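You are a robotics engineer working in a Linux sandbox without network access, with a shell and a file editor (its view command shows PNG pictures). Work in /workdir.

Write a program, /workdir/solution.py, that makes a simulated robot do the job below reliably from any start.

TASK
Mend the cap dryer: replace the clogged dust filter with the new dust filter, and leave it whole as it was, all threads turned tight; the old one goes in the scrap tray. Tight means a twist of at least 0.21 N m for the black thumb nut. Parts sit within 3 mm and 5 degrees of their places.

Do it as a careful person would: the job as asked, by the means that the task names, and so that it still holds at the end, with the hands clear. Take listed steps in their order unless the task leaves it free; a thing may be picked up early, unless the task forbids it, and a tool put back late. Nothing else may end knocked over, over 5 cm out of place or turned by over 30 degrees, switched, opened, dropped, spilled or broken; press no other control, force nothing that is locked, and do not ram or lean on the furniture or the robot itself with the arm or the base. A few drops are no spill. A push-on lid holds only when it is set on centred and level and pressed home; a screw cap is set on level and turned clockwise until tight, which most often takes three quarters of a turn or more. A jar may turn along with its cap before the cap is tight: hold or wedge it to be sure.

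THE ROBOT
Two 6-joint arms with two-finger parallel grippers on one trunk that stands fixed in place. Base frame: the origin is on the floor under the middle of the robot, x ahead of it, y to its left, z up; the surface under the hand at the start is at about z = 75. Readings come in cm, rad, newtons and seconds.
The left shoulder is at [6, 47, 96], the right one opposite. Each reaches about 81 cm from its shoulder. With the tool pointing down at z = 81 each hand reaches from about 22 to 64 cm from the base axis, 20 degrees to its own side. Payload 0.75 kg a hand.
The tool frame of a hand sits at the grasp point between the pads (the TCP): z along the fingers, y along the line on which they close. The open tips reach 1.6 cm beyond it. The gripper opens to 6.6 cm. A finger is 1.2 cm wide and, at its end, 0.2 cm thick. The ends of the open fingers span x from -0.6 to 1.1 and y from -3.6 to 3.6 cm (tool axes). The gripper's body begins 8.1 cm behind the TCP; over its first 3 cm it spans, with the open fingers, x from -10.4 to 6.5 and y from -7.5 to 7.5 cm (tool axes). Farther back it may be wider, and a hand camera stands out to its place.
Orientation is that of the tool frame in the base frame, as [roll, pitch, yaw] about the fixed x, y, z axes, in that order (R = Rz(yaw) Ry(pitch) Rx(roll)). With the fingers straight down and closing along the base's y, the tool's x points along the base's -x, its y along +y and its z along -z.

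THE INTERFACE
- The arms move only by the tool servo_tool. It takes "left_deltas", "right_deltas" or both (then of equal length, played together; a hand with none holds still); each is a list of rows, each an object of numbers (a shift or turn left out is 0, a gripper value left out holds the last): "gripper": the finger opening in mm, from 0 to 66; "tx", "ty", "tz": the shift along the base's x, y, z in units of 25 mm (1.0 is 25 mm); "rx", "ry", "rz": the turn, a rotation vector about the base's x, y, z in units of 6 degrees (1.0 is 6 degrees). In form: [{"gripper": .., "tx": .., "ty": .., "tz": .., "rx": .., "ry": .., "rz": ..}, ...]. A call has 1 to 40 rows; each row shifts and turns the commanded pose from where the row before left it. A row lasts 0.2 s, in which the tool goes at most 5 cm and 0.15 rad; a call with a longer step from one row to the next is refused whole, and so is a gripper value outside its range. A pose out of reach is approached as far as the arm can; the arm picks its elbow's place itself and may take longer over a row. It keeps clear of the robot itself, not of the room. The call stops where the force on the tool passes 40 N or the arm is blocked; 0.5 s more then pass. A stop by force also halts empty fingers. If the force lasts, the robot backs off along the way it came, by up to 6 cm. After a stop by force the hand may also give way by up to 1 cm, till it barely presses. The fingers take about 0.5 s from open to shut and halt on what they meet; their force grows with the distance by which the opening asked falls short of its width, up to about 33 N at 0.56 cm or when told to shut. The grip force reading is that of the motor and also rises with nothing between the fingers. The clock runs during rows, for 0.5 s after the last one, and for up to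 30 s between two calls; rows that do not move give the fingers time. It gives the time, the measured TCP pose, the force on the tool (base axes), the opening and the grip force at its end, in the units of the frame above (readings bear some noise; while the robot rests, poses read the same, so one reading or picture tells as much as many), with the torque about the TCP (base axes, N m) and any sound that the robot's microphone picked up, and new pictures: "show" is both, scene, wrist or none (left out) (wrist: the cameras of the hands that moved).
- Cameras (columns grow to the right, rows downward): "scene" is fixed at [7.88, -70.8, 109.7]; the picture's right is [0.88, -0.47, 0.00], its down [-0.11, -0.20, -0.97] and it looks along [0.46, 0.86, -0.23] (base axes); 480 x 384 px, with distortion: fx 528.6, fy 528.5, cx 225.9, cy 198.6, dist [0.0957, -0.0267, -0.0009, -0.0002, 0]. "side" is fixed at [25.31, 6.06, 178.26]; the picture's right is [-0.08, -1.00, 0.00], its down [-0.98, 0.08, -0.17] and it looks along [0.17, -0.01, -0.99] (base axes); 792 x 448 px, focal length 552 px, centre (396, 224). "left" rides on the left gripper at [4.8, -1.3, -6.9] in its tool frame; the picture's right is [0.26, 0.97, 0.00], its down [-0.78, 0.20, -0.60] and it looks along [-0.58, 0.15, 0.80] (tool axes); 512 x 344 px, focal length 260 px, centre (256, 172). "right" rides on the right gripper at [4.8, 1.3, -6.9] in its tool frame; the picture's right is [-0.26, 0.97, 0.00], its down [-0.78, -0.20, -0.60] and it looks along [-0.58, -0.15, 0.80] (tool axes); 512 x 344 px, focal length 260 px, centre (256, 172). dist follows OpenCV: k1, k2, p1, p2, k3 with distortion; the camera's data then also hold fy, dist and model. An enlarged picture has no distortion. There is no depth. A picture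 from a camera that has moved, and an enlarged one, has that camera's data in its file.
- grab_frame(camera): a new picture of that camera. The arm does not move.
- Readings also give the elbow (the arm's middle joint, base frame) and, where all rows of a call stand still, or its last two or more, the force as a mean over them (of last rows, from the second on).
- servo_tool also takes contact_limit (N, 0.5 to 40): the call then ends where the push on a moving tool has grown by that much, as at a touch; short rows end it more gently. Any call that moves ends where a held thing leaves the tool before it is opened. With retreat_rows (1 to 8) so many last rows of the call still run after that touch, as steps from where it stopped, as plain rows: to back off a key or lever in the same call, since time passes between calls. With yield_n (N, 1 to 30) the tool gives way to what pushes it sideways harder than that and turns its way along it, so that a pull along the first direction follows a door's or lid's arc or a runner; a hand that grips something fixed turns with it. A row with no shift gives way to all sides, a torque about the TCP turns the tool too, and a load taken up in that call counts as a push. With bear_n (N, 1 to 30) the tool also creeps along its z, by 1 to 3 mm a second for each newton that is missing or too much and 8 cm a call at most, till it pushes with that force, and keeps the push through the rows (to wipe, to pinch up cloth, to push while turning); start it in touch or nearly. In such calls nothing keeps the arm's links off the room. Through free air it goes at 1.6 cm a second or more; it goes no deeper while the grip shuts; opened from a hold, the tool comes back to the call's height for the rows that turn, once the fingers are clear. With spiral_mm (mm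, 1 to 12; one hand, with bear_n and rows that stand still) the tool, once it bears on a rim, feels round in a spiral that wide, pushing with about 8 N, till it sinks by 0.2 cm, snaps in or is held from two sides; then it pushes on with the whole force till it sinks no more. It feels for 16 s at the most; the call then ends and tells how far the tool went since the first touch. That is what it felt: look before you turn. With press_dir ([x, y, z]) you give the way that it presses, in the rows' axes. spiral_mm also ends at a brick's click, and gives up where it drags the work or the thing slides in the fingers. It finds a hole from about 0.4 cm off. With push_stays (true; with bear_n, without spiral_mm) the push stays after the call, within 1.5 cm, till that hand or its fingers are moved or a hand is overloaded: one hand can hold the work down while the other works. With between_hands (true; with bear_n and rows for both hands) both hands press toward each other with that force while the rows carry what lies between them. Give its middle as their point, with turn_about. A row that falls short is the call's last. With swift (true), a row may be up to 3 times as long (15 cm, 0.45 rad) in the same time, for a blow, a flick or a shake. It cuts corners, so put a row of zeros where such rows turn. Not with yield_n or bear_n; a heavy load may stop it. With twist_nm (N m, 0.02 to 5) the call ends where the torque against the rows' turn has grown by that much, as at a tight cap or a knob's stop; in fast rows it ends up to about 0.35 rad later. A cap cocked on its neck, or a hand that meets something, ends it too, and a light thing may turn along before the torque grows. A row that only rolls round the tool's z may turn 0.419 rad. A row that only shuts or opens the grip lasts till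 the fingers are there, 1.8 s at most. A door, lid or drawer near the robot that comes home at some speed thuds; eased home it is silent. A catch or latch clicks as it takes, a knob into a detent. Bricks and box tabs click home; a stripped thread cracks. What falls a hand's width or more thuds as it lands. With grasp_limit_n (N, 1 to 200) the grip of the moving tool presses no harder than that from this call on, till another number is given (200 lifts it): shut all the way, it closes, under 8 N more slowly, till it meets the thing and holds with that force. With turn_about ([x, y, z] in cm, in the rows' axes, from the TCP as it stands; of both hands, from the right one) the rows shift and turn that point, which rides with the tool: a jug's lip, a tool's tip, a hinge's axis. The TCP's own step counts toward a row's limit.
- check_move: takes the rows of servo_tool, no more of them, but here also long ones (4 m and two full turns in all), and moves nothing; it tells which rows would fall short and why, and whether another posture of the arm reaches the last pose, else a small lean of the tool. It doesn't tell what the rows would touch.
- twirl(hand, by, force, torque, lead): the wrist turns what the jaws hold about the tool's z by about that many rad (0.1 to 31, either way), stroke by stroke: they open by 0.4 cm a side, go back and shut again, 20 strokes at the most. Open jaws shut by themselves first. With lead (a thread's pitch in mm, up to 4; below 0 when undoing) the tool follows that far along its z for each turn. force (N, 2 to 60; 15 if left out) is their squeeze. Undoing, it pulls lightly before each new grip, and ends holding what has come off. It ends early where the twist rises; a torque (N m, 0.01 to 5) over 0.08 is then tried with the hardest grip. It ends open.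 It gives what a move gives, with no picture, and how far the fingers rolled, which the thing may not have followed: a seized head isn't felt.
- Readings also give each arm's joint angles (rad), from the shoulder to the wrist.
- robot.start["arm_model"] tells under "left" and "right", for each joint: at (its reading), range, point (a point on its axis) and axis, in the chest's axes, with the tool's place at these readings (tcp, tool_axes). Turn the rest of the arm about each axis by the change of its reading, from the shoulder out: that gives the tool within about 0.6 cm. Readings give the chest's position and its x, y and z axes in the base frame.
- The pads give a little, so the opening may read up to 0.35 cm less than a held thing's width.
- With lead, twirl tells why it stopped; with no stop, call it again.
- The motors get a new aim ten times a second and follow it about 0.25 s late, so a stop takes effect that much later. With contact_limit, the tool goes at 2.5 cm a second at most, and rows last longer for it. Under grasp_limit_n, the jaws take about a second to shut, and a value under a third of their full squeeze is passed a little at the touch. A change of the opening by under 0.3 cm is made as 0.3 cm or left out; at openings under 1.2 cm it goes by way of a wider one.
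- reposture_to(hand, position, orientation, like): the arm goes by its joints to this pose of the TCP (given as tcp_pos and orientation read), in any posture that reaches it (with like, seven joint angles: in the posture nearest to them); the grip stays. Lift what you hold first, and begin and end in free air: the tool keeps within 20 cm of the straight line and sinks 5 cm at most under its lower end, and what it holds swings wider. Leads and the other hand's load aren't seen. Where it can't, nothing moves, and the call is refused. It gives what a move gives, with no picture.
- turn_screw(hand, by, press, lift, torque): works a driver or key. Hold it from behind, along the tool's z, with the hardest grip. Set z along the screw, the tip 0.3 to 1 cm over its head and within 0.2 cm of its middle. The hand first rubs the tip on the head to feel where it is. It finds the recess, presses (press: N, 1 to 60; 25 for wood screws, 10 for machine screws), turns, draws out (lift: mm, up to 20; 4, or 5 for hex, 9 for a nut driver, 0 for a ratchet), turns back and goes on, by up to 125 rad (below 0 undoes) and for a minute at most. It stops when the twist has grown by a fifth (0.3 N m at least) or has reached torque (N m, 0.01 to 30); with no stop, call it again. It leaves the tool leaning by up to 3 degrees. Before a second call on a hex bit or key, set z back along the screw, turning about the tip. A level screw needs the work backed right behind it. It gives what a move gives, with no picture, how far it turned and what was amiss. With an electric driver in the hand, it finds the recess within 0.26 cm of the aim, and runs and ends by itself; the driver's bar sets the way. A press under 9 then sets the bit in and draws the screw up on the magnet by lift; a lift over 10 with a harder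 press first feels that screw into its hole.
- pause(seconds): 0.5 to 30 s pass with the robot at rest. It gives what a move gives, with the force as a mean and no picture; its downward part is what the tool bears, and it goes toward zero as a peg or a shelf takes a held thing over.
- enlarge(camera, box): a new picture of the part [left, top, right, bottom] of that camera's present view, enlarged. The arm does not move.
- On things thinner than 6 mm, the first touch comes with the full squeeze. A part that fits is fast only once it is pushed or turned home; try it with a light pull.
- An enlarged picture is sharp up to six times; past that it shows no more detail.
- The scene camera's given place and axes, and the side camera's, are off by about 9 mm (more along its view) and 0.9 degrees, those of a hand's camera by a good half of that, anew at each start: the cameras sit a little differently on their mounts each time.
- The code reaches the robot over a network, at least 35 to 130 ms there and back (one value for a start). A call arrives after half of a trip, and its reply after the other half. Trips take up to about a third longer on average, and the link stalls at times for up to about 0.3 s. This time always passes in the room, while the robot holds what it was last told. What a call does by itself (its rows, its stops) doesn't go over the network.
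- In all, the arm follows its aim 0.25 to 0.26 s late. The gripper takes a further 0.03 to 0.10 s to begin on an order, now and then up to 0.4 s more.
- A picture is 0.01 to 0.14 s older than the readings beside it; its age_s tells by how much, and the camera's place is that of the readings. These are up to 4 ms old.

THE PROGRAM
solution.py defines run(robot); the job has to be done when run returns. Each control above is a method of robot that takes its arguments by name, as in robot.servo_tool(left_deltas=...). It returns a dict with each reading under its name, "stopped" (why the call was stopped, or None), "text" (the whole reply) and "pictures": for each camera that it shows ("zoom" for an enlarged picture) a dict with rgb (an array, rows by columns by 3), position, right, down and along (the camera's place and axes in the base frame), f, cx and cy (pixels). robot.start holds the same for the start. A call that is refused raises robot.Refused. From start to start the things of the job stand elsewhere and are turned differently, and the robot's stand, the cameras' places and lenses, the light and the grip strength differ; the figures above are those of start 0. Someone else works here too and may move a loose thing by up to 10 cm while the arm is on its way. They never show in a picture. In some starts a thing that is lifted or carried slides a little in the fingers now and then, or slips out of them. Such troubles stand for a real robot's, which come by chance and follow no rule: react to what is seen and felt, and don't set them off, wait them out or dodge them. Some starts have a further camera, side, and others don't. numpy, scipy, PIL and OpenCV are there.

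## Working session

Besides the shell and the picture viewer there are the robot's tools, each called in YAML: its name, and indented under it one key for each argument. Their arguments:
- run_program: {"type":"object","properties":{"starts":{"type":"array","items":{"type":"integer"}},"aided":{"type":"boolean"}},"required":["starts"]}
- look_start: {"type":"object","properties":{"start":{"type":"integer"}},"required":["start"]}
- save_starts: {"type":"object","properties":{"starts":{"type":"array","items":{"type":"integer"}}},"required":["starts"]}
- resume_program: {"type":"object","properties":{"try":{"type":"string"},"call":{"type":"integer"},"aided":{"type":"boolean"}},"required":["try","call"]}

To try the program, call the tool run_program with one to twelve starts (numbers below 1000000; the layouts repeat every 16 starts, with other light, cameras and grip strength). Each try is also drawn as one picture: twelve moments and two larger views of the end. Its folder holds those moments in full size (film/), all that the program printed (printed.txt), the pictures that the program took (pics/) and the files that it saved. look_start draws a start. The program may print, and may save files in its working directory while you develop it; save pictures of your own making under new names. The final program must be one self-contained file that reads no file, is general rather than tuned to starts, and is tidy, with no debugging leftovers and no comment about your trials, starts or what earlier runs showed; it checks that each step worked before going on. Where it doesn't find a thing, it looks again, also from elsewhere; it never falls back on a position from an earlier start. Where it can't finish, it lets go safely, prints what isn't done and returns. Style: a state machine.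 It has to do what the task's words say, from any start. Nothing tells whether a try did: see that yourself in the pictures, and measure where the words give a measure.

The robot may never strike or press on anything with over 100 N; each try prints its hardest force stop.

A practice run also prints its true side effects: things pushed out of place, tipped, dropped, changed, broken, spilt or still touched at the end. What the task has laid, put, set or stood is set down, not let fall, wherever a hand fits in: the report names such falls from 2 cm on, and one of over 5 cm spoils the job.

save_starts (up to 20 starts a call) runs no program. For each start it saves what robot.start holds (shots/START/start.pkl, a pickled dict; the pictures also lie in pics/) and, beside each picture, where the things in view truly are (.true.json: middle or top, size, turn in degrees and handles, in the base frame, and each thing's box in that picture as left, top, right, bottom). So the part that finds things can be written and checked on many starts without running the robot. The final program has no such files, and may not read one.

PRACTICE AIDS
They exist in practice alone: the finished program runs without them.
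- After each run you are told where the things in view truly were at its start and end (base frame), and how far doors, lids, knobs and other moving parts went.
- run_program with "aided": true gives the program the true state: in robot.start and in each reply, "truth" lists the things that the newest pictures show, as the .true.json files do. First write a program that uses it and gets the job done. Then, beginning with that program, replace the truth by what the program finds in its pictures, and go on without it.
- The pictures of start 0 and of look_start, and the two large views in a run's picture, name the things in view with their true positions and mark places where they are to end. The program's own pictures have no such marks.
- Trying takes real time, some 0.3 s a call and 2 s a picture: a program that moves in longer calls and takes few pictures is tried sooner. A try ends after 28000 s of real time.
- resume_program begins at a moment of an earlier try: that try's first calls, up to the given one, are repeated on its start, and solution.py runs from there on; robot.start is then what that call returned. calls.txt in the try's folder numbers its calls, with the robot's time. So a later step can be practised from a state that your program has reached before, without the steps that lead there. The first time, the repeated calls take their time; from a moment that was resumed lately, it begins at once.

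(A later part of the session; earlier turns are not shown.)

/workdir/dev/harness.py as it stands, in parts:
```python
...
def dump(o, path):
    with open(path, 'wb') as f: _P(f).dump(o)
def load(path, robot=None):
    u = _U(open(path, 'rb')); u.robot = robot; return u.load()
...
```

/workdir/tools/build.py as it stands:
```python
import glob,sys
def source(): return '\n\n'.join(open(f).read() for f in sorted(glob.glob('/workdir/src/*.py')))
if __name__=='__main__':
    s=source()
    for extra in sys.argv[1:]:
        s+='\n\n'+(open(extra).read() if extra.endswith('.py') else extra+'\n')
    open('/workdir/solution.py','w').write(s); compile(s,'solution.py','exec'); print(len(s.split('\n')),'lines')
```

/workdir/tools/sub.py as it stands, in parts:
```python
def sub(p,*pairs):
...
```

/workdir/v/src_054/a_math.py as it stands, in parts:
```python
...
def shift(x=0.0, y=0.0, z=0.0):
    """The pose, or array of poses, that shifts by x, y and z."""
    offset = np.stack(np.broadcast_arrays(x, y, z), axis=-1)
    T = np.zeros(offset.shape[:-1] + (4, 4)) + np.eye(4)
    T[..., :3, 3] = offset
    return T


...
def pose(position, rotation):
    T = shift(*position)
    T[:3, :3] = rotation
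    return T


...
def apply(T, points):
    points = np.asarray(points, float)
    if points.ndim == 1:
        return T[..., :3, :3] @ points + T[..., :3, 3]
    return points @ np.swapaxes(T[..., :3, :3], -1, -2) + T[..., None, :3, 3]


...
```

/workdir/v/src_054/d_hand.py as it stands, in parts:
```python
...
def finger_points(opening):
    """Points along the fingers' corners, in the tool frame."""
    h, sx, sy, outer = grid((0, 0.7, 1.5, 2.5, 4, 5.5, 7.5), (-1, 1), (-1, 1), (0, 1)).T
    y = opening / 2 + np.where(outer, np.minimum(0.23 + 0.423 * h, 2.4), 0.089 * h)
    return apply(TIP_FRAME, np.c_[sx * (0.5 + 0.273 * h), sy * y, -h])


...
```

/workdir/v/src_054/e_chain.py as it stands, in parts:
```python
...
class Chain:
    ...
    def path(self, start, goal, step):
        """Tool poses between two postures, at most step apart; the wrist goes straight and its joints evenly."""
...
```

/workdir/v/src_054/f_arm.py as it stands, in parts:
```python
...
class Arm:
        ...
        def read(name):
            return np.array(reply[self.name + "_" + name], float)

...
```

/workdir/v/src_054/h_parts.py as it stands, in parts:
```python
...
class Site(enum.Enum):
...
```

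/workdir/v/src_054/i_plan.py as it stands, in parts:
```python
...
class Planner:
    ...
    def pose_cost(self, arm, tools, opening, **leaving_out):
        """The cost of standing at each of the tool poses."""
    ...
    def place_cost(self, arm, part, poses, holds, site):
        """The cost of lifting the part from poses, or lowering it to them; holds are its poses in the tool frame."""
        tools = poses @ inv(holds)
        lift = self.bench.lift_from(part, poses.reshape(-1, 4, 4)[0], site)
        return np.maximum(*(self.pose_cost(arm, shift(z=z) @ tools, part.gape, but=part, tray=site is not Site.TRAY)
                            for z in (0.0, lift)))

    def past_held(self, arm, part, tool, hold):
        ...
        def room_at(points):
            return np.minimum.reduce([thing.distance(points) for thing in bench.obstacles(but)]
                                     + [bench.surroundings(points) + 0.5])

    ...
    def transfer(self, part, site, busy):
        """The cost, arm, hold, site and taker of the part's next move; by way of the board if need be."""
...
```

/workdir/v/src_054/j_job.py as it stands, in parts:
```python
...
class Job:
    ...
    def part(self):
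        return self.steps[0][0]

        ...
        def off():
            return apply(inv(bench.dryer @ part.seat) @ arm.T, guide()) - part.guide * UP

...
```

```bash
cd /workdir; cat dev/plan_test.py; cat > /tmp/w/pl.py <<'E'
exec(open('/workdir/dev/off.py').read())
import re,time,pickle
out={}
runs=sorted(glob.glob('/workdir/runs/05[25]_start*/log.txt'))[int(sys.argv[2])::2]
for f in runs:
    run=f.split('/')[-2]
    for l in open(f):
        m=re.match(r'(\d+) t=\d+ real=\d+ APPROACH (.*) (left|right) -> (\w+)',l)
        if not m: continue
        try: j=load(f'/workdir/runs/{run}/s{int(m.group(1)):04d}.pkl')
        except Exception as e: continue
        j=j[0] if isinstance(j,tuple) else j
        if j.part.site is not Site.BOARD: continue
        t=time.time()
        cost,arm,hold,site,taker=j.planner.transfer(*j.steps[0],j.arm)
        if arm is None: out[run,int(m.group(1))]=(j.part.name,cost,None,None,None,None);continue
        P=finger_points(j.part.gape);P=P[P[:,2]<-0.5]
        T=j.part.pose@inv(hold)
        out[run,int(m.group(1))]=(j.part.name,cost,arm.name,site.name,j.bench.room_at(apply(T,P),but=j.part).min(),np.degrees(np.arccos(-T[2,2])))
pickle.dump(out,open(sys.argv[1]+sys.argv[2],'wb'))
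E
time (OMP_NUM_THREADS=1 timeout 250 python3 /tmp/w/pl.py /tmp/w/old 0 & OMP_NUM_THREADS=1 timeout 250 python3 /tmp/w/pl.py /tmp/w/old 1; wait)
python3 - <<'E'
import sys
sys.path.insert(0,'tools')
from sub import sub
sub('src/i_plan.py',('''        return np.maximum(*(self.pose_cost(arm, shift(z=z) @ tools, part.gape, but=part, tray=site is not Site.TRAY)
                            for z in (0.0, lift)))
''','''        cost = np.maximum(*(self.pose_cost(arm, shift(z=z) @ tools, part.gape, but=part, tray=site is not Site.TRAY)
                            for z in (0.0, lift)))
        if site is Site.BOARD:   # there, the things beside the fingers' flanks are placed less exactly
            points = finger_points(part.gape)
            room = self.bench.room_at(apply(tools, points[points[:, 2] < -0.5]), but=part).min(axis=-1)
            cost += 1.5 * np.maximum(1.4 - room, 0) ** 2
        return cost
'''))
E
time (OMP_NUM_THREADS=1 timeout 250 python3 /tmp/w/pl.py /tmp/w/new 0 & OMP_NUM_THREADS=1 timeout 250 python3 /tmp/w/pl.py /tmp/w/new 1; wait)
python3 - <<'E'
import pickle
L=lambda n:{**pickle.load(open(f'/tmp/w/{n}0','rb')),**pickle.load(open(f'/tmp/w/{n}1','rb'))}
a,b=L('old'),L('new');print(len(a),len(b))
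f=lambda r:'%s %.2f %s %s room %.2f lean %.0f'%r if r[2] else str(r)
for k in sorted(a):
    if abs(a[k][1]-b[k][1])>1e-3 or (a[k][4] or 0)<1.4: print(k,f(a[k]),'=>',f(b[k]))
E
```

```text
exec(open('/workdir/dev/load.py').read())
import json,time,types
def truth(n):
    seen={}
    for f in glob.glob(f'/workdir/shots/{n}/pics/*.true.json'):
        for t in json.load(open(f))['things']: seen[t['name']]=t
    return seen
def setup(n):
    start=pickle.load(open(f'/workdir/shots/{n}/start.pkl','rb')); robot=types.SimpleNamespace(start=start)
    arms=[Arm(robot,'left'),Arm(robot,'right')]; B=Belief(arms); bench=Bench(B); t=truth(n)
    def P(name,dy=0): return upright(*t[name]['centre'][:2],BOARD_TOP,np.radians(t[name]['yaw']+dy))
    B.dryer=P('dryer base'); bench.board=P('cap dryer board',90); bench.tray=P('scrap tray'); bench.fresh.pose=P('dust filter'); bench.fresh.site=Site.BOARD
    return arms,bench,Planner(bench,arms)
def lean(T): return np.degrees(np.arccos(-T[2,2]))
def jump(arm,T): arm.q=arm.chain.solve(T)
def draw(bench,name):
    im=np.full((500,800,3),255,np.uint8)
    def px(p): return np.int32(np.c_[400-8*p[:,1],650-8*p[:,0]])
    for sol,T in [([Box(*BOARD_HALF,-.8,0)],bench.board),(TRAY,bench.tray),([BASE],bench.dryer)]+[(p.hull,bench.pose_of(p)) for p in bench.standing()]:
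        for s in sol:
            for u in px(apply(T,s.skin())): cv2.circle(im,tuple(map(int,u)),1,(0,0,0),-1)
    cv2.putText(im,name,(10,30),0,1,(0,0,255),2); cv2.imwrite(f'/workdir/v/plan_{name}.png',im)
def test(n,verbose=True):
    arms,b,pl=setup(n); busy=None; out=[]
    for a in arms: jump(a,shift(28,42*a.side,110)@pointing_down(np.pi,0))
    steps=[(b.cage,Site.BOARD),(b.nuts[0],Site.BOARD),(b.nuts[1],Site.BOARD),(b.hood,Site.BOARD),(b.guard,Site.BOARD),(b.charcoal,Site.BOARD),(b.clogged,Site.TRAY)]+[(p,Site.DRYER) for p in (b.fresh,b.charcoal,b.guard,b.hood,*b.nuts,b.cage)]
    def strokes(part):
        arm,T=pl.strokes(part,busy); sweep=.8; T=b.pose_of(part)@T; q=arm.chain.solve(T)
        w=pl.route(arm,pl.above(arm,T,3,3.8),3.8); jump(arm,pl.above(arm,T,3,3.8))
        print('   strokes',arm.name,'lean %.0f side %.0f sweep %.2f strain %.2f room %.2f way %d'%(lean(T),np.degrees(np.arcsin(T[2,1])),sweep,arm.chain.strain(q),pl.arm_room(arm,q),len(w)),q); return arm
    shifted=[]
    while steps:
        part,site=steps[0]
        if isinstance(part,Nut) and site is Site.BOARD and part.threaded: busy=strokes(part); part.comes_off(); part.threaded=False
        while True:
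            t0=time.time()
            way=pl.transfer(part,site,busy)
            if not np.isfinite(way[0]) or (way[0]>CROWDED and b.cage.site is Site.BOARD and part is not b.cage and not b.cage.shifted):
                way=None
                w=[p for p in b.standing(part) if p.site is Site.BOARD and not p.shifted]
                if not w: raise Trouble('no way '+part.name)
                p=max(w,key=lambda p:p.bulk); p.site=Site.ASTRAY; p.shifted=True; steps.insert(0,(p,Site.BOARD)); print('  MAKE ROOM for',part.name); break
            c0,arm,hold,target,taker=way; busy=arm
            T=b.pose_of(part)@inv(hold); rise=part.clear-part.seat[2,3] if part.site is Site.DRYER else 2.5
            w0=pl.route(arm,pl.above(arm,T,part.top-part.grip+4.5,part.gape),part.gape); jump(arm,shift(z=rise)@T); s0=arm.chain.strain(arm.q); r0=pl.arm_room(arm,arm.chain.solve(T),but=part)
            part.site=Site.HAND
            c,P=pl.placing(arm,part,hold,target,*pl.places(part,target,taker)); G=P@inv(hold); extra=''
            if target is Site.DRYER:
                pk=pl.peek(arm,part,hold,P); over=shift(z=part.clear-part.seat[2,3])@G
                extra='peek %s blur %s over %s'%((pk-over)[:3,3],np.array(pl.blur(arm,part,pk,hold)),np.array(pl.blur(arm,part,over,hold)))
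            else: pk=over=shift(z=4 if target is Site.TRAY else 2.5)@G
            w1=pl.route(arm,pk,part.width,part,hold); jump(arm,over)
            print(' %-19s %-5s -> %-5s lean %2.0f strain %.1f %.1f room %.1f %.1f cost %.1f at %s ways %d %d top %.0f %.1fs %s'%(part.name,arm.name,target.name,lean(T),s0,arm.chain.strain(arm.q),r0,pl.arm_room(arm,arm.chain.solve(G)),c,P[:2,3].round(0),len(w0),len(w1),max((W@hold)[2,3] for W in w1)-BOARD_TOP,time.time()-t0,extra))
            part.site=target; part.pose=P
            if target is site: steps.pop(0); break
        if way is None: continue
        if isinstance(part,Nut) and site is Site.DRYER: busy=strokes(part); part.wound=True; part.seen_at(6.0)
        if part is b.clogged: draw(b,str(n))
if __name__=='__main__':
    for n in map(int,sys.argv[1:]):
        print('LAYOUT',n)
        try: test(n)
        except Trouble as e: print('  !!!!',e)
90 90
('052_start231', 510) charcoal filter 1.15 left DRYER room 0.34 lean 16 => charcoal filter 1.45 left DRYER room 1.32 lean 11
('052_start232', 324) second thumb nut 1.38 left BOARD room 0.71 lean 5 => second thumb nut 1.39 left BOARD room 2.03 lean 5
('052_start232', 536) charcoal filter 0.57 left DRYER room 1.28 lean 5 => charcoal filter 0.57 left DRYER room 3.44 lean 5
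('052_start232', 931) first thumb nut 1.21 right DRYER room 1.40 lean 10 => first thumb nut 1.21 right DRYER room 1.40 lean 10
('052_start237', 297) second thumb nut 1.37 left BOARD room 1.22 lean 5 => second thumb nut 1.43 left BOARD room 1.83 lean 5
('052_start237', 580) charcoal filter 0.91 left DRYER room 0.97 lean 10 => charcoal filter 0.92 left DRYER room 1.94 lean 10
('052_start240', 376) second thumb nut 1.47 left BOARD room 1.06 lean 0 => second thumb nut 1.47 left BOARD room 1.60 lean 0
('052_start250', 364) second thumb nut 0.88 left BOARD room 0.86 lean 0 => second thumb nut 0.88 left BOARD room 1.47 lean 0
('055_start252', 285) second thumb nut 1.28 left BOARD room 2.27 lean 4 => second thumb nut 1.30 left BOARD room 2.27 lean 4
('055_start252', 886) first thumb nut 1.54 left DRYER room 0.16 lean 20 => first thumb nut 1.59 left DRYER room 1.43 lean 5
('055_start252', 902) first thumb nut 1.52 left DRYER room 0.81 lean 5 => first thumb nut 1.59 left DRYER room 1.43 lean 5
real	0m28.685s
user	0m51.741s
sys	0m0.615s

real	0m27.857s
user	0m50.964s
sys	0m0.499s
```

```bash
cd /workdir; python3 tools/build.py; python3 tools/lint.py; cp -r src v/src_056; cp solution.py v/solution_056_pure.py; diff v/solution_054_pure.py solution.py; grep -n "open(\|pickle\|truth\|^import\|^from" solution.py
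```

```text
2257 lines
lines 2256 long []
unused []
local unused hides {'eye', 'grow'}
undefined set()
['print("Stopped, because %s. Not done: %s." % (self.last_trouble, "; ".join(left)))', 'print("The new dust filter is in, the dryer is whole with both nuts tight, and the old filter is in the tray.")']
1198c1198
<         return np.maximum(*(self.pose_cost(arm, shift(z=z) @ tools, part.gape, but=part, tray=site is not Site.TRAY)
---
>         cost = np.maximum(*(self.pose_cost(arm, shift(z=z) @ tools, part.gape, but=part, tray=site is not Site.TRAY)
1199a1200,1204
>         if site is Site.BOARD:   # there, the things beside the fingers' flanks are placed less exactly
>             points = finger_points(part.gape)
>             room = self.bench.room_at(apply(tools, points[points[:, 2] < -0.5]), but=part).min(axis=-1)
>             cost += 1.5 * np.maximum(1.4 - room, 0) ** 2
>         return cost
6:import enum
7:import math
9:import cv2
10:import numpy as np
11:from numpy.linalg import inv
12:from scipy.spatial.transform import Rotation
```

run_program:
  starts: [264,265,266,267,268,269,270,271,272,273,274,275]

```text
start 264: the program ran to its end; ended at 2001 s after 1154 calls; force stops 0; side effects: none; picture: runs/056_start264/film.png
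truly, at the start (base frame, cm): dryer base middle [31.6, 0.7, 81.5], turned -90.0 degrees; dust filter middle [32.5, 28.5, 77.0], turned -135.0 degrees; air hood middle [31.6, 0.7, 88.0], turned -90.0 degrees; dome cage middle [31.6, 0.7, 93.1], turned -90.0 degrees; black thumb nut middle [31.6, 8.9, 82.5], turned -90.0 degrees; black thumb nut middle [31.5, -7.5, 82.5], turned -90.0 degrees; dryer scrap top [47.0, -16.6, 76.2], turned -91.0 degrees; scrap tray middle [47.0, -16.6, 77.0], turned -91.0 degrees; cap dryer board middle [37.3, 8.1, 75.4], turned -91.0 degrees; cap brush middle [45.9, -37.8, 76.6], turned -62.0 degrees
truly, at the end (base frame, cm): dryer base middle [32.2, 1.5, 81.5], turned -93.0 degrees; dust filter middle [32.1, 1.6, 82.5], turned -47.0 degrees; air hood middle [32.2, 1.6, 88.0], turned -93.0 degrees; dome cage middle [32.2, 1.6, 93.1], turned -93.0 degrees; black thumb nut middle [32.5, 9.7, 82.5], turned 142.0 degrees; black thumb nut middle [31.8, -6.7, 82.5], turned -93.0 degrees; clogged dust filter middle [46.4, -17.0, 77.4], turned -107.0 degrees; dryer scrap top [47.1, -16.5, 76.2], turned -91.0 degrees; box lid middle [51.3, 55.8, 85.0], turned -88.0 degrees; cap brush middle [45.9, -37.8, 76.6], turned -62.0 degrees; baseball cap middle [54.4, 55.5, 82.4], its own corners [[41.5, 63.4, 78.8], [41.5, 49.1, 77.7], [62.3, 48.0, 81.0], [62.0, 61.6, 83.2]], 71% lying open; baseball cap middle [52.2, 56.4, 79.9], its own corners [[37.3, 63.0, 76.5], [38.3, 48.0, 76.3], [59.3, 48.8, 76.5], [65.0, 65.7, 81.2]], 68% lying open; lint roller roll middle [47.2, -55.7, 77.6], turned to 0.0 degrees (shut 0.0, open 360.0); storage box middle [51.3, 55.8, 80.0], turned -88.0 degrees; lint roller middle [46.5, -60.8, 77.6], turned 82.0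 degrees
truly, parts that move: lint roller roll turns from 0 (shut) to 360 (open) degrees: 0 at the start, 0 to 0 on the way, 0 at the end
The new dust filter is in, the dryer is whole with both nuts tight, and the old filter is in the tray.

start 265: the program ran to its end; ended at 1958 s after 1105 calls; force stops 0; side effects: none; picture: runs/056_start265/film.png
truly, at the start (base frame, cm): dryer base middle [39.5, 6.2, 81.5], turned -127.0 degrees; dust filter middle [32.3, 31.1, 77.0], turned -166.0 degrees; air hood middle [39.5, 6.2, 88.0], turned -127.0 degrees; dome cage middle [39.5, 6.2, 93.1], turned -127.0 degrees; black thumb nut middle [44.4, 12.7, 82.5], turned -127.0 degrees; black thumb nut middle [34.6, -0.4, 82.5], turned -127.0 degrees; dryer scrap top [53.6, -19.2, 76.2], turned -88.0 degrees; cap dryer board middle [42.8, 5.0, 75.4], turned -88.0 degrees; scrap tray middle [53.6, -19.2, 77.0], turned -88.0 degrees
truly, at the end (base frame, cm): dryer base middle [39.0, 7.8, 81.5], turned -122.0 degrees; dust filter middle [39.0, 7.8, 82.5], turned -111.0 degrees; air hood middle [38.9, 7.8, 88.0], turned -122.0 degrees; dome cage middle [38.9, 7.9, 93.1], turned -122.0 degrees; black thumb nut middle [43.3, 14.7, 82.5], turned 150.0 degrees; black thumb nut middle [34.7, 0.8, 82.5], turned 130.0 degrees; clogged dust filter middle [53.6, -19.1, 77.4], turned 128.0 degrees; dryer scrap top [53.9, -19.1, 76.2], turned -88.0 degrees; box lid middle [56.3, 50.8, 85.0], turned -88.0 degrees; cap brush middle [50.9, -42.8, 76.6], turned -62.0 degrees; baseball cap middle [59.4, 50.5, 82.4], its own corners [[46.5, 58.4, 78.8], [46.5, 44.1, 77.7], [67.3, 43.0, 81.0], [67.0, 56.6, 83.2]], 71% lying open; baseball cap middle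 [57.2, 51.4, 79.9], its own corners [[42.3, 58.0, 76.5], [43.3, 43.0, 76.3], [64.3, 43.8, 76.5], [70.0, 60.7, 81.2]], 68% lying open; storage box middle [56.3, 50.8, 80.0], turned -88.0 degrees; lint roller roll middle [52.2, -60.7, 77.6], turned to 0.0 degrees (shut 0.0, open 360.0)
truly, parts that move: lint roller roll turns from 0 (shut) to 360 (open) degrees: 0 at the start, 0 to 0 on the way, 0 at the end
The new dust filter is in, the dryer is whole with both nuts tight, and the old filter is in the tray.

start 266: the program ran to its end; ended at 1984 s after 1120 calls; force stops 0; side effects: none; picture: runs/056_start266/film.png
truly, at the start (base frame, cm): dryer base middle [43.3, 1.8, 81.5], turned -44.0 degrees; dust filter middle [37.1, 26.8, 77.0], turned -113.0 degrees; air hood middle [43.3, 1.8, 88.0], turned -44.0 degrees; dome cage middle [43.3, 1.8, 93.1], turned -44.0 degrees; black thumb nut middle [37.3, 7.4, 82.5], turned -44.0 degrees; black thumb nut middle [49.2, -3.9, 82.5], turned -44.0 degrees; dryer scrap top [54.3, -18.9, 76.2], turned -91.0 degrees; cap dryer board middle [44.5, 5.7, 75.4], turned -91.0 degrees; scrap tray middle [54.3, -18.9, 77.0], turned -91.0 degrees
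truly, at the end (base frame, cm): dryer base middle [42.9, 0.5, 81.5], turned -49.0 degrees; dust filter middle [42.9, 0.5, 82.5], turned 18.0 degrees; air hood middle [43.1, 0.5, 88.0], turned -49.0 degrees; dome cage middle [43.1, 0.5, 93.1], turned -49.0 degrees; black thumb nut middle [37.5, 6.7, 82.5], turned -104.0 degrees; black thumb nut middle [48.3, -5.7, 82.5], turned -72.0 degrees; clogged dust filter middle [54.5, -19.0, 77.4], turned -74.0 degrees; dryer scrap top [54.5, -19.0, 76.2], turned -91.0 degrees; box lid middle [61.3, 55.8, 85.0], turned -88.0 degrees
truly, parts that move: lint roller roll turns from 0 (shut) to 360 (open) degrees: 0 at the start, 0 to 0 on the way, 0 at the end
The new dust filter is in, the dryer is whole with both nuts tight, and the old filter is in the tray.

start 267: the program ran to its end; ended at 2234 s after 1330 calls; force stops 0; side effects: none; picture: runs/056_start267/film.png
truly, at the start (base frame, cm): dryer base middle [52.2, 16.4, 81.5], turned -113.0 degrees; dust filter middle [37.3, 21.4, 77.0], turned -90.0 degrees; air hood middle [52.2, 16.4, 88.0], turned -113.0 degrees; dome cage middle [52.2, 16.4, 93.1], turned -113.0 degrees; black thumb nut middle [55.4, 23.9, 82.5], turned -113.0 degrees; black thumb nut middle [49.0, 8.9, 82.5], turned -113.0 degrees; dryer scrap top [54.7, -15.7, 76.2], turned -159.0 degrees; cap dryer board middle [47.2, 1.3, 75.4], turned -90.0 degrees; scrap tray middle [54.7, -15.7, 77.0], turned -159.0 degrees
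truly, at the end (base frame, cm): dryer base middle [51.6, 17.4, 81.5], turned -113.0 degrees; dust filter middle [51.6, 17.5, 82.5], turned -22.0 degrees; air hood middle [51.6, 17.3, 88.0], turned -112.0 degrees; dome cage middle [51.5, 17.3, 93.1], turned -112.0 degrees; black thumb nut middle [54.8, 25.0, 82.5], turned -110.0 degrees; black thumb nut middle [48.5, 9.8, 82.5], turned -177.0 degrees; clogged dust filter middle [54.8, -15.4, 77.4], turned -116.0 degrees; dryer scrap top [55.3, -15.9, 76.2], turned -160.0 degrees; box lid middle [61.3, 50.8, 85.0], turned -88.0 degrees; baseball cap middle [64.4, 50.5, 82.4], its own corners [[51.5, 58.4, 78.8], [51.5, 44.1, 77.7], [72.3, 43.0, 81.0], [72.0, 56.6, 83.2]], 71% lying open; baseball cap middle [62.2, 51.4, 79.9], its own corners [[47.3, 58.0, 76.5], [48.3, 43.0, 76.3], [69.3, 43.8, 76.5], [75.0, 60.7, 81.2]], 68% lying open
truly, parts that move: lint roller roll turns from 0 (shut) to 360 (open) degrees: 0 at the start, 0 to 0 on the way, 0 at the end
The new dust filter is in, the dryer is whole with both nuts tight, and the old filter is in the tray.

start 268: the program ran to its end; ended at 1940 s after 1032 calls; force stops 0; side effects: none; picture: runs/056_start268/film.png
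truly, at the start (base frame, cm): dryer base middle [36.1, 13.5, 81.5], turned -128.0 degrees; dust filter middle [33.2, 35.3, 77.0], turned -88.0 degrees; air hood middle [36.1, 13.5, 88.0], turned -128.0 degrees; dome cage middle [36.1, 13.5, 93.1], turned -128.0 degrees; black thumb nut middle [41.1, 20.0, 82.5], turned -128.0 degrees; black thumb nut middle [31.1, 7.0, 82.5], turned -128.0 degrees; dryer scrap top [46.5, -12.5, 76.2], turned -90.0 degrees; cap dryer board middle [36.5, 12.0, 75.4], turned -90.0 degrees; scrap tray middle [46.5, -12.5, 77.0], turned -90.0 degrees
truly, at the end (base frame, cm): dryer base middle [36.0, 14.0, 81.5], turned -125.0 degrees; dust filter middle [36.0, 14.0, 82.5], turned -33.0 degrees; air hood middle [36.1, 14.0, 88.0], turned -125.0 degrees; dome cage middle [36.0, 14.0, 93.1], turned -125.0 degrees; black thumb nut middle [40.7, 20.7, 82.5], turned 95.0 degrees; black thumb nut middle [31.3, 7.2, 82.5], turned 101.0 degrees; clogged dust filter middle [46.9, -12.4, 77.4], turned -179.0 degrees; dryer scrap top [46.9, -12.7, 76.2], turned -90.0 degrees; cap brush middle [45.9, -32.8, 76.6], turned -62.0 degrees; lint roller roll middle [47.2, -50.7, 77.6], turned to 0.0 degrees (shut 0.0, open 360.0); box lid middle [51.3, 60.8, 85.0], turned -88.0 degrees; lint roller middle [46.5, -55.8, 77.6], turned 82.0 degrees; baseball cap middle [54.4, 60.4, 82.4], its own corners [[41.5, 68.4, 78.8], [41.5, 54.1, 77.7], [62.3, 53.0, 81.0], [62.0, 66.6, 83.2]], 71% lying open; baseball cap middle [52.2, 61.4, 79.9], its own corners [[37.3, 68.0, 76.5], [38.3, 53.0, 76.3], [59.3, 53.8, 76.5], [65.0, 70.7, 81.2]], 68% lying open; storage box middle [51.3, 60.8, 80.0], turned -88.0 degrees
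truly, parts that move: lint roller roll turns from 0 (shut) to 360 (open) degrees: 0 at the start, 0 to 0 on the way, 0 at the end
The new dust filter is in, the dryer is whole with both nuts tight, and the old filter is in the tray.

start 269: the program ran to its end; ended at 1788 s after 985 calls; force stops 0; side effects: none; picture: runs/056_start269/film.png
truly, at the start (base frame, cm): dryer base middle [42.2, 27.9, 81.5], turned -61.0 degrees; dust filter middle [27.1, 30.6, 77.0], turned -89.0 degrees; air hood middle [42.2, 27.9, 88.0], turned -61.0 degrees; dome cage middle [42.2, 27.9, 93.1], turned -61.0 degrees; black thumb nut middle [38.2, 35.0, 82.5], turned -61.0 degrees; black thumb nut middle [46.2, 20.7, 82.5], turned -61.0 degrees; dryer scrap top [45.0, -6.3, 76.2], turned -20.0 degrees; cap dryer board middle [37.4, 10.7, 75.4], turned -89.0 degrees; scrap tray middle [45.0, -6.3, 77.0], turned -20.0 degrees; box lid middle [51.3, 60.8, 85.0], turned -88.0 degrees; baseball cap middle [54.4, 60.4, 82.4], its own corners [[41.5, 68.4, 78.8], [41.5, 54.1, 77.7], [62.3, 53.0, 81.0], [62.0, 66.6, 83.2]], 71% lying open; baseball cap middle [52.2, 61.4, 79.9], its own corners [[37.3, 68.0, 76.5], [38.3, 53.0, 76.3], [59.3, 53.8, 76.5], [65.0, 70.7, 81.2]], 68% lying open; baseball cap middle [51.9, 61.4, 79.6], its own corners [[38.3, 68.6, 75.6], [38.9, 53.2, 75.6], [59.7, 55.3, 76.4], [59.8, 68.9, 76.6]], 70% lying open; storage box middle [51.3, 60.8, 80.0], turned -88.0 degrees; cap dryer leaflet middle [68.1, 21.3, 88.3], turned -94.0 degrees
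truly, at the end (base frame, cm): dryer base middle [41.4, 28.8, 81.5], turned -61.0 degrees; dust filter middle [41.4, 28.8, 82.5], turned 27.0 degrees; air hood middle [41.4, 28.8, 88.0], turned -61.0 degrees; dome cage middle [41.4, 28.8, 93.1], turned -61.0 degrees; black thumb nut middle [37.4, 35.9, 82.5], turned -79.0 degrees; black thumb nut middle [45.4, 21.6, 82.5], turned -131.0 degrees; clogged dust filter middle [45.3, -6.1, 77.4], turned 161.0 degrees; dryer scrap top [44.9, -6.3, 76.2], turned -20.0 degrees; box lid middle [51.3, 60.8, 85.0], turned -88.0 degrees; lint roller roll middle [47.2, -50.7, 77.6], turned to 0.0 degrees (shut 0.0, open 360.0); cap brush middle [45.9, -32.8, 76.6], turned -62.0 degrees; lint roller middle [46.5, -55.8, 77.6], turned 82.0 degrees; baseball cap middle [54.4, 60.4, 82.4], its own corners [[41.5, 68.4, 78.8], [41.5, 54.1, 77.7], [62.3, 53.0, 81.0], [62.0, 66.6, 83.2]], 71% lying open; baseball cap middle [52.2, 61.4, 79.9], its own corners [[37.3, 68.0, 76.5], [38.3, 53.0, 76.3], [59.3, 53.8, 76.5], [65.0, 70.7, 81.2]], 68% lying open; baseball cap middle [51.9, 61.4, 79.6], its own corners [[38.3, 68.6, 75.6], [38.9, 53.2, 75.6], [59.7, 55.3, 76.4], [59.8, 68.9, 76.6]], 70% lying open; storage box middle [51.3, 60.8, 80.0], turned -88.0 degrees
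truly, parts that move: lint roller roll turns from 0 (shut) to 360 (open) degrees: 0 at the start, 0 to 0 on the way, 0 at the end
The new dust filter is in, the dryer is whole with both nuts tight, and the old filter is in the tray.

start 270: the program ran to its end; ended at 2139 s after 1215 calls; force stops 0; side effects: none; picture: runs/056_start270/film.png
truly, at the start (base frame, cm): dryer base middle [29.0, 3.3, 81.5], turned -86.0 degrees; dust filter middle [33.0, 20.8, 77.0], turned -94.0 degrees; air hood middle [29.0, 3.3, 88.0], turned -86.0 degrees; dome cage middle [29.0, 3.3, 93.1], turned -86.0 degrees; black thumb nut middle [28.4, 11.5, 82.5], turned -86.0 degrees; black thumb nut middle [29.6, -4.8, 82.5], turned -86.0 degrees; dryer scrap top [40.6, -16.9, 76.2], turned 161.0 degrees; scrap tray middle [40.6, -16.9, 77.0], turned 161.0 degrees; cap dryer board middle [36.0, 0.2, 75.4], turned -90.0 degrees; cap dryer leaflet middle [68.0, -1.8, 88.3], turned -96.0 degrees; box lid middle [51.3, 50.8, 85.0], turned -88.0 degrees; baseball cap middle [54.4, 50.5, 82.4], its own corners [[41.5, 58.4, 78.8], [41.5, 44.1, 77.7], [62.3, 43.0, 81.0], [62.0, 56.6, 83.2]], 71% lying open; baseball cap middle [52.2, 51.4, 79.9], its own corners [[37.3, 58.0, 76.5], [38.3, 43.0, 76.3], [59.3, 43.8, 76.5], [65.0, 60.7, 81.2]], 68% lying open; baseball cap middle [51.9, 51.4, 79.6], its own corners [[38.3, 58.6, 75.6], [38.9, 43.2, 75.6], [59.7, 45.3, 76.4], [59.8, 58.9, 76.6]], 70% lying open; storage box middle [51.3, 50.8, 80.0], turned -88.0 degrees; cap brush middle [45.9, -42.8, 76.6], turned -62.0 degrees
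truly, at the end (base frame, cm): dryer base middle [29.2, 3.4, 81.5], turned -83.0 degrees; dust filter middle [29.2, 3.3, 82.5], turned -2.0 degrees; air hood middle [29.2, 3.3, 88.0], turned -83.0 degrees; dome cage middle [29.2, 3.2, 93.1], turned -83.0 degrees; black thumb nut middle [28.2, 11.5, 82.5], turned 167.0 degrees; black thumb nut middle [30.2, -4.8, 82.5], turned 168.0 degrees; clogged dust filter middle [40.2, -17.2, 77.4], turned 149.0 degrees; dryer scrap top [40.9, -16.9, 76.2], turned 161.0 degrees; box lid middle [51.3, 50.8, 85.0], turned -88.0 degrees; baseball cap middle [54.4, 50.5, 82.4], its own corners [[41.5, 58.4, 78.8], [41.5, 44.1, 77.7], [62.3, 43.0, 81.0], [62.0, 56.6, 83.2]], 71% lying open; cap brush middle [45.9, -42.8, 76.6], turned -62.0 degrees; baseball cap middle [52.2, 51.4, 79.9], its own corners [[37.3, 58.0, 76.5], [38.3, 43.0, 76.3], [59.3, 43.8, 76.5], [65.0, 60.7, 81.2]], 68% lying open; baseball cap middle [51.9, 51.4, 79.6], its own corners [[38.3, 58.6, 75.6], [38.9, 43.2, 75.6], [59.7, 45.3, 76.4], [59.8, 58.9, 76.6]], 70% lying open; storage box middle [51.3, 50.8, 80.0], turned -88.0 degrees; lint roller roll middle [47.2, -60.7, 77.6], turned to 0.0 degrees (shut 0.0, open 360.0); scrap tray middle [40.9, -16.9, 77.0], turned 161.0 degrees
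truly, parts that move: lint roller roll turns from 0 (shut) to 360 (open) degrees: 0 at the start, 0 to 0 on the way, 0 at the end
The new dust filter is in, the dryer is whole with both nuts tight, and the old filter is in the tray.

start 271: the program ran to its end; ended at 1920 s after 1056 calls; force stops 0; side effects: none; picture: runs/056_start271/film.png
truly, at the start (base frame, cm): dryer base middle [31.3, 5.1, 81.5], turned -101.0 degrees; dust filter middle [34.8, 32.2, 77.0], turned 87.0 degrees; air hood middle [31.3, 5.1, 88.0], turned -101.0 degrees; dome cage middle [31.3, 5.1, 93.1], turned -101.0 degrees; black thumb nut middle [32.9, 13.1, 82.5], turned -101.0 degrees; black thumb nut middle [29.7, -3.0, 82.5], turned -101.0 degrees; dryer scrap top [47.8, -17.4, 76.2], turned -91.0 degrees; cap dryer board middle [38.2, 7.3, 75.4], turned -91.0 degrees; scrap tray middle [47.8, -17.4, 77.0], turned -91.0 degrees
truly, at the end (base frame, cm): dryer base middle [31.7, 5.0, 81.5], turned -101.0 degrees; dust filter middle [31.7, 5.1, 82.5], turned 167.0 degrees; air hood middle [31.8, 4.9, 88.0], turned -101.0 degrees; dome cage middle [31.9, 4.8, 93.1], turned -101.0 degrees; black thumb nut middle [33.3, 13.1, 82.5], turned -154.0 degrees; black thumb nut middle [30.2, -3.0, 82.5], turned 163.0 degrees; clogged dust filter middle [46.9, -16.9, 77.4], turned -166.0 degrees; dryer scrap top [47.9, -17.2, 76.2], turned -91.0 degrees; box lid middle [51.3, 55.8, 85.0], turned -88.0 degrees; cap brush middle [45.9, -37.8, 76.6], turned -62.0 degrees; baseball cap middle [54.4, 55.4, 82.4], its own corners [[41.5, 63.4, 78.8], [41.5, 49.1, 77.7], [62.3, 48.0, 81.0], [62.0, 61.6, 83.2]], 71% lying open; lint roller roll middle [47.2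, -55.7, 77.6], turned to 0.0 degrees (shut 0.0, open 360.0); baseball cap middle [52.2, 56.4, 79.9], its own corners [[37.3, 63.0, 76.5], [38.3, 48.0, 76.3], [59.3, 48.8, 76.5], [65.0, 65.7, 81.2]], 68% lying open; baseball cap middle [51.9, 56.4, 79.6], its own corners [[38.3, 63.6, 75.6], [38.9, 48.2, 75.6], [59.7, 50.3, 76.4], [59.8, 63.9, 76.6]], 70% lying open; storage box middle [51.3, 55.8, 80.0], turned -88.0 degrees; lint roller middle [46.5, -60.8, 77.6], turned 82.0 degrees
truly, parts that move: lint roller roll turns from 0 (shut) to 360 (open) degrees: 0 at the start, 0 to 0 on the way, 0 at the end
The new dust filter is in, the dryer is whole with both nuts tight, and the old filter is in the tray.

start 272: the program ran to its end; ended at 2868 s after 1977 calls; force stops 0; side effects: none; picture: runs/056_start272/film.png
truly, at the start (base frame, cm): dryer base middle [44.8, 5.8, 81.5], turned -51.0 degrees; dust filter middle [35.2, 32.6, 77.0], turned 12.0 degrees; air hood middle [44.8, 5.8, 88.0], turned -51.0 degrees; dome cage middle [44.8, 5.8, 93.1], turned -51.0 degrees; black thumb nut middle [39.6, 12.2, 82.5], turned -51.0 degrees; black thumb nut middle [50.0, -0.5, 82.5], turned -51.0 degrees; dryer scrap top [55.1, -19.8, 76.2], turned -90.0 degrees; cap dryer board middle [45.0, 4.7, 75.4], turned -90.0 degrees; scrap tray middle [55.1, -19.8, 77.0], turned -90.0 degrees
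truly, at the end (base frame, cm): dryer base middle [45.1, 3.4, 81.5], turned -57.0 degrees; dust filter middle [45.1, 3.4, 82.5], turned -59.0 degrees; air hood middle [45.2, 3.4, 88.0], turned -57.0 degrees; dome cage middle [45.1, 3.6, 93.1], turned -58.0 degrees; black thumb nut middle [40.7, 10.3, 82.5], turned 77.0 degrees; black thumb nut middle [49.6, -3.5, 82.5], turned 177.0 degrees; clogged dust filter middle [54.4, -17.2, 77.4], turned -94.0 degrees; dryer scrap top [54.3, -17.0, 76.2], turned -82.0 degrees; box lid middle [61.3, 55.8, 85.0], turned -88.0 degrees
truly, parts that move: lint roller roll turns from 0 (shut) to 360 (open) degrees: 0 at the start, 0 to 0 on the way, 0 at the end
The new dust filter is in, the dryer is whole with both nuts tight, and the old filter is in the tray.

start 273: the program ran to its end; ended at 1980 s after 1067 calls; force stops 0; side effects: none; picture: runs/056_start273/film.png
truly, at the start (base frame, cm): dryer base middle [45.5, 12.4, 81.5], turned -84.0 degrees; dust filter middle [31.6, 27.0, 77.0], turned -139.0 degrees; air hood middle [45.5, 12.4, 88.0], turned -84.0 degrees; dome cage middle [45.5, 12.4, 93.1], turned -84.0 degrees; black thumb nut middle [44.7, 20.6, 82.5], turned -84.0 degrees; black thumb nut middle [46.3, 4.3, 82.5], turned -84.0 degrees; dryer scrap top [50.3, -24.3, 76.2], turned -90.0 degrees; cap dryer board middle [40.1, 0.1, 75.4], turned -90.0 degrees; scrap tray middle [50.3, -24.3, 77.0], turned -90.0 degrees; box lid middle [56.3, 50.8, 85.0], turned -88.0 degrees; baseball cap middle [59.4, 50.5, 82.4], its own corners [[46.5, 58.4, 78.8], [46.5, 44.1, 77.7], [67.3, 43.0, 81.0], [67.0, 56.6, 83.2]], 71% lying open; baseball cap middle [57.2, 51.4, 79.9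], its own corners [[42.3, 58.0, 76.5], [43.3, 43.0, 76.3], [64.3, 43.8, 76.5], [70.0, 60.7, 81.2]], 68% lying open; baseball cap middle [56.9, 51.4, 79.6], its own corners [[43.3, 58.6, 75.6], [43.9, 43.2, 75.6], [64.7, 45.3, 76.4], [64.8, 58.9, 76.6]], 70% lying open; cap dryer leaflet middle [73.0, -7.7, 88.3], turned -85.0 degrees; storage box middle [56.3, 50.8, 80.0], turned -88.0 degrees
truly, at the end (base frame, cm): dryer base middle [45.1, 13.4, 81.5], turned -86.0 degrees; dust filter middle [45.1, 13.5, 82.5], turned -47.0 degrees; air hood middle [45.1, 13.3, 88.0], turned -86.0 degrees; dome cage middle [45.2, 13.3, 93.1], turned -86.0 degrees; black thumb nut middle [44.5, 21.6, 82.5], turned 152.0 degrees; black thumb nut middle [45.7, 5.3, 82.5], turned -119.0 degrees; clogged dust filter middle [50.7, -24.6, 77.4], turned -134.0 degrees; dryer scrap top [50.9, -24.4, 76.2], turned -90.0 degrees; box lid middle [56.3, 50.8, 85.0], turned -88.0 degrees; baseball cap middle [59.4, 50.5, 82.4], its own corners [[46.5, 58.4, 78.8], [46.5, 44.1, 77.7], [67.3, 43.0, 81.0], [67.0, 56.6, 83.2]], 71% lying open; baseball cap middle [57.2, 51.4, 79.9], its own corners [[42.3, 58.0, 76.5], [43.3, 43.0, 76.3], [64.3, 43.8, 76.5], [70.0, 60.7, 81.2]], 68% lying open; cap brush middle [50.9, -42.8, 76.6], turned -62.0 degrees; baseball cap middle [56.9, 51.4, 79.6], its own corners [[43.3, 58.6, 75.6], [43.9, 43.2, 75.6], [64.7, 45.3, 76.4], [64.8, 58.9, 76.6]], 70% lying open; storage box middle [56.3, 50.8, 80.0], turned -88.0 degrees
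truly, parts that move: lint roller roll turns from 0 (shut) to 360 (open) degrees: 0 at the start, 0 to 0 on the way, 0 at the end
The new dust filter is in, the dryer is whole with both nuts tight, and the old filter is in the tray.

start 274: the program ran to its end; ended at 2374 s after 1464 calls; force stops 0; side effects: none; picture: runs/056_start274/film.png
truly, at the start (base frame, cm): dryer base middle [48.3, 7.7, 81.5], turned -88.0 degrees; dust filter middle [34.9, 30.7, 77.0], turned 142.0 degrees; air hood middle [48.3, 7.7, 88.0], turned -88.0 degrees; dome cage middle [48.3, 7.7, 93.1], turned -88.0 degrees; black thumb nut middle [48.0, 15.9, 82.5], turned -88.0 degrees; black thumb nut middle [48.6, -0.5, 82.5], turned -88.0 degrees; dryer scrap top [51.2, -14.7, 76.2], turned -91.0 degrees; cap dryer board middle [41.5, 9.9, 75.4], turned -91.0 degrees; scrap tray middle [51.2, -14.7, 77.0], turned -91.0 degrees; cap dryer leaflet middle [73.5, 21.7, 88.3], turned -87.0 degrees; box lid middle [56.3, 60.8, 85.0], turned -88.0 degrees; baseball cap middle [59.4, 60.4, 82.4], its own corners [[46.5, 68.4, 78.8], [46.5, 54.1, 77.7], [67.3, 53.0, 81.0], [67.0, 66.6, 83.2]], 71% lying open
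truly, at the end (base frame, cm): dryer base middle [47.7, 6.2, 81.5], turned -89.0 degrees; dust filter middle [47.7, 6.2, 82.5], turned -129.0 degrees; air hood middle [47.6, 6.1, 88.0], turned -89.0 degrees; dome cage middle [47.5, 6.2, 93.1], turned -89.0 degrees; black thumb nut middle [47.5, 14.4, 82.5], turned 89.0 degrees; black thumb nut middle [47.8, -2.0, 82.5], turned 147.0 degrees; clogged dust filter middle [51.4, -15.5, 77.4], turned -134.0 degrees; dryer scrap top [51.4, -14.7, 76.2], turned -91.0 degrees; lint roller roll middle [52.2, -50.7, 77.6], turned to 0.0 degrees (shut 0.0, open 360.0); box lid middle [56.3, 60.8, 85.0], turned -88.0 degrees; cap brush middle [50.9, -32.8, 76.6], turned -62.0 degrees; lint roller middle [51.5, -55.8, 77.6], turned 82.0 degrees; baseball cap middle [59.4, 60.4, 82.4], its own corners [[46.5, 68.4, 78.8], [46.5, 54.1, 77.7], [67.3, 53.0, 81.0], [67.0, 66.6, 83.2]], 71% lying open
truly, parts that move: lint roller roll turns from 0 (shut) to 360 (open) degrees: 0 at the start, 0 to 0 on the way, 0 at the end
The new dust filter is in, the dryer is whole with both nuts tight, and the old filter is in the tray.

start 275: the program ran to its end; ended at 1981 s after 1045 calls; force stops 0; side effects: none; picture: runs/056_start275/film.png
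truly, at the start (base frame, cm): dryer base middle [36.7, -8.9, 81.5], turned -98.0 degrees; dust filter middle [36.1, 21.9, 77.0], turned 78.0 degrees; air hood middle [36.7, -8.9, 88.0], turned -98.0 degrees; dome cage middle [36.7, -8.9, 93.1], turned -98.0 degrees; black thumb nut middle [37.8, -0.8, 82.5], turned -98.0 degrees; black thumb nut middle [35.5, -17.1, 82.5], turned -98.0 degrees; dryer scrap top [53.5, -27.2, 76.2], turned -89.0 degrees; cap dryer board middle [43.1, -2.9, 75.4], turned -89.0 degrees; scrap tray middle [53.5, -27.2, 77.0], turned -89.0 degrees; cap brush middle [50.9, -47.8, 76.6], turned -62.0 degrees; lint roller roll middle [52.2, -65.7, 77.6], turned to 0.0 degrees (shut 0.0, open 360.0); sponge middle [69.0, -53.5, 76.6]
truly, at the end (base frame, cm): dryer base middle [36.0, -11.3, 81.5], turned -98.0 degrees; dust filter middle [35.9, -11.4, 82.5], turned 160.0 degrees; charcoal filter middle [36.0, -11.4, 84.8], turned -96.0 degrees; filter guard middle [36.0, -11.4, 86.6], turned -96.0 degrees; air hood middle [35.8, -11.4, 88.0], turned -98.0 degrees; dome cage middle [35.9, -11.5, 93.1], turned -97.0 degrees; black thumb nut middle [37.0, -3.2, 82.5], turned -74.0 degrees; black thumb nut middle [34.9, -19.5, 82.5], turned -58.0 degrees; clogged dust filter middle [53.4, -27.8, 77.4], turned 30.0 degrees; dryer scrap top [53.8, -27.3, 76.2], turned -89.0 degrees; box lid middle [56.3, 45.8, 85.0], turned -88.0 degrees; baseball cap middle [59.4, 45.4, 82.4], its own corners [[46.5, 53.4, 78.8], [46.5, 39.1, 77.7], [67.3, 38.0, 81.0], [67.0, 51.6, 83.2]], 71% lying open; baseball cap middle [57.2, 46.4, 79.9], its own corners [[42.3, 53.0, 76.5], [43.3, 38.0, 76.3], [64.3, 38.8, 76.5], [70.0, 55.7, 81.2]], 68% lying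 open; baseball cap middle [56.9, 46.4, 79.6], its own corners [[43.3, 53.6, 75.6], [43.9, 38.2, 75.6], [64.7, 40.3, 76.4], [64.8, 53.8, 76.6]], 70% lying open; cap brush middle [50.9, -47.8, 76.6], turned -62.0 degrees; storage box middle [56.3, 45.8, 80.0], turned -88.0 degrees
truly, parts that move: lint roller roll turns from 0 (shut) to 360 (open) degrees: 0 at the start, 0 to 0 on the way, 0 at the end
The new dust filter is in, the dryer is whole with both nuts tight, and the old filter is in the tray.
```

```bash
cd /workdir; tail -2 runs/056_start271/calls.txt; cat > solution.py <<'E'
def run(robot):
    for reply in (robot.start, robot.grab_frame(camera="scene")):
        for thing in reply.get("truth", []):
            if any(word in thing["name"] for word in ("dryer base", "hood", "cage", "nut", "filter")):
                print({k: v for k, v in thing.items() if k in ("name", "centre", "yaw")})
E
head -c 600 shots/0/pics/*scene.true.json
```

```text
1055 1911.6 s grab_frame
1056 1919.5 s servo_tool
{"time_s": 0.0, "things": [{"name": "dryer base", "centre": [44.8, 5.8, 81.5], "size": [21.0, 11.5, 11.5], "yaw": -51.0, "tilt": 0, "foot_top_z": [75.8, 87.3], "box": [122, 232, 264, 298]}, {"name": "dust filter", "centre": [35.2, 32.6, 77.0], "size": [7.2, 7.2, 2.5], "yaw": 12.0, "tilt": 0, "foot_top_z": [75.8, 78.3], "box": [75, 229, 113, 248]}, {"name": "air hood", "centre": [44.8, 5.8, 88.0], "size": [19.4, 8.4, 13.5], "yaw": -51.0, "tilt": 0, "foot_top_z": [81.3, 94.8], "box": [138, 179, 253, 257]}, {"name": "dome cage", "centre": [44.8, 5.8, 93.1], "size": [15.4, 15.4, 7.8], "yaw": -51.0
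```

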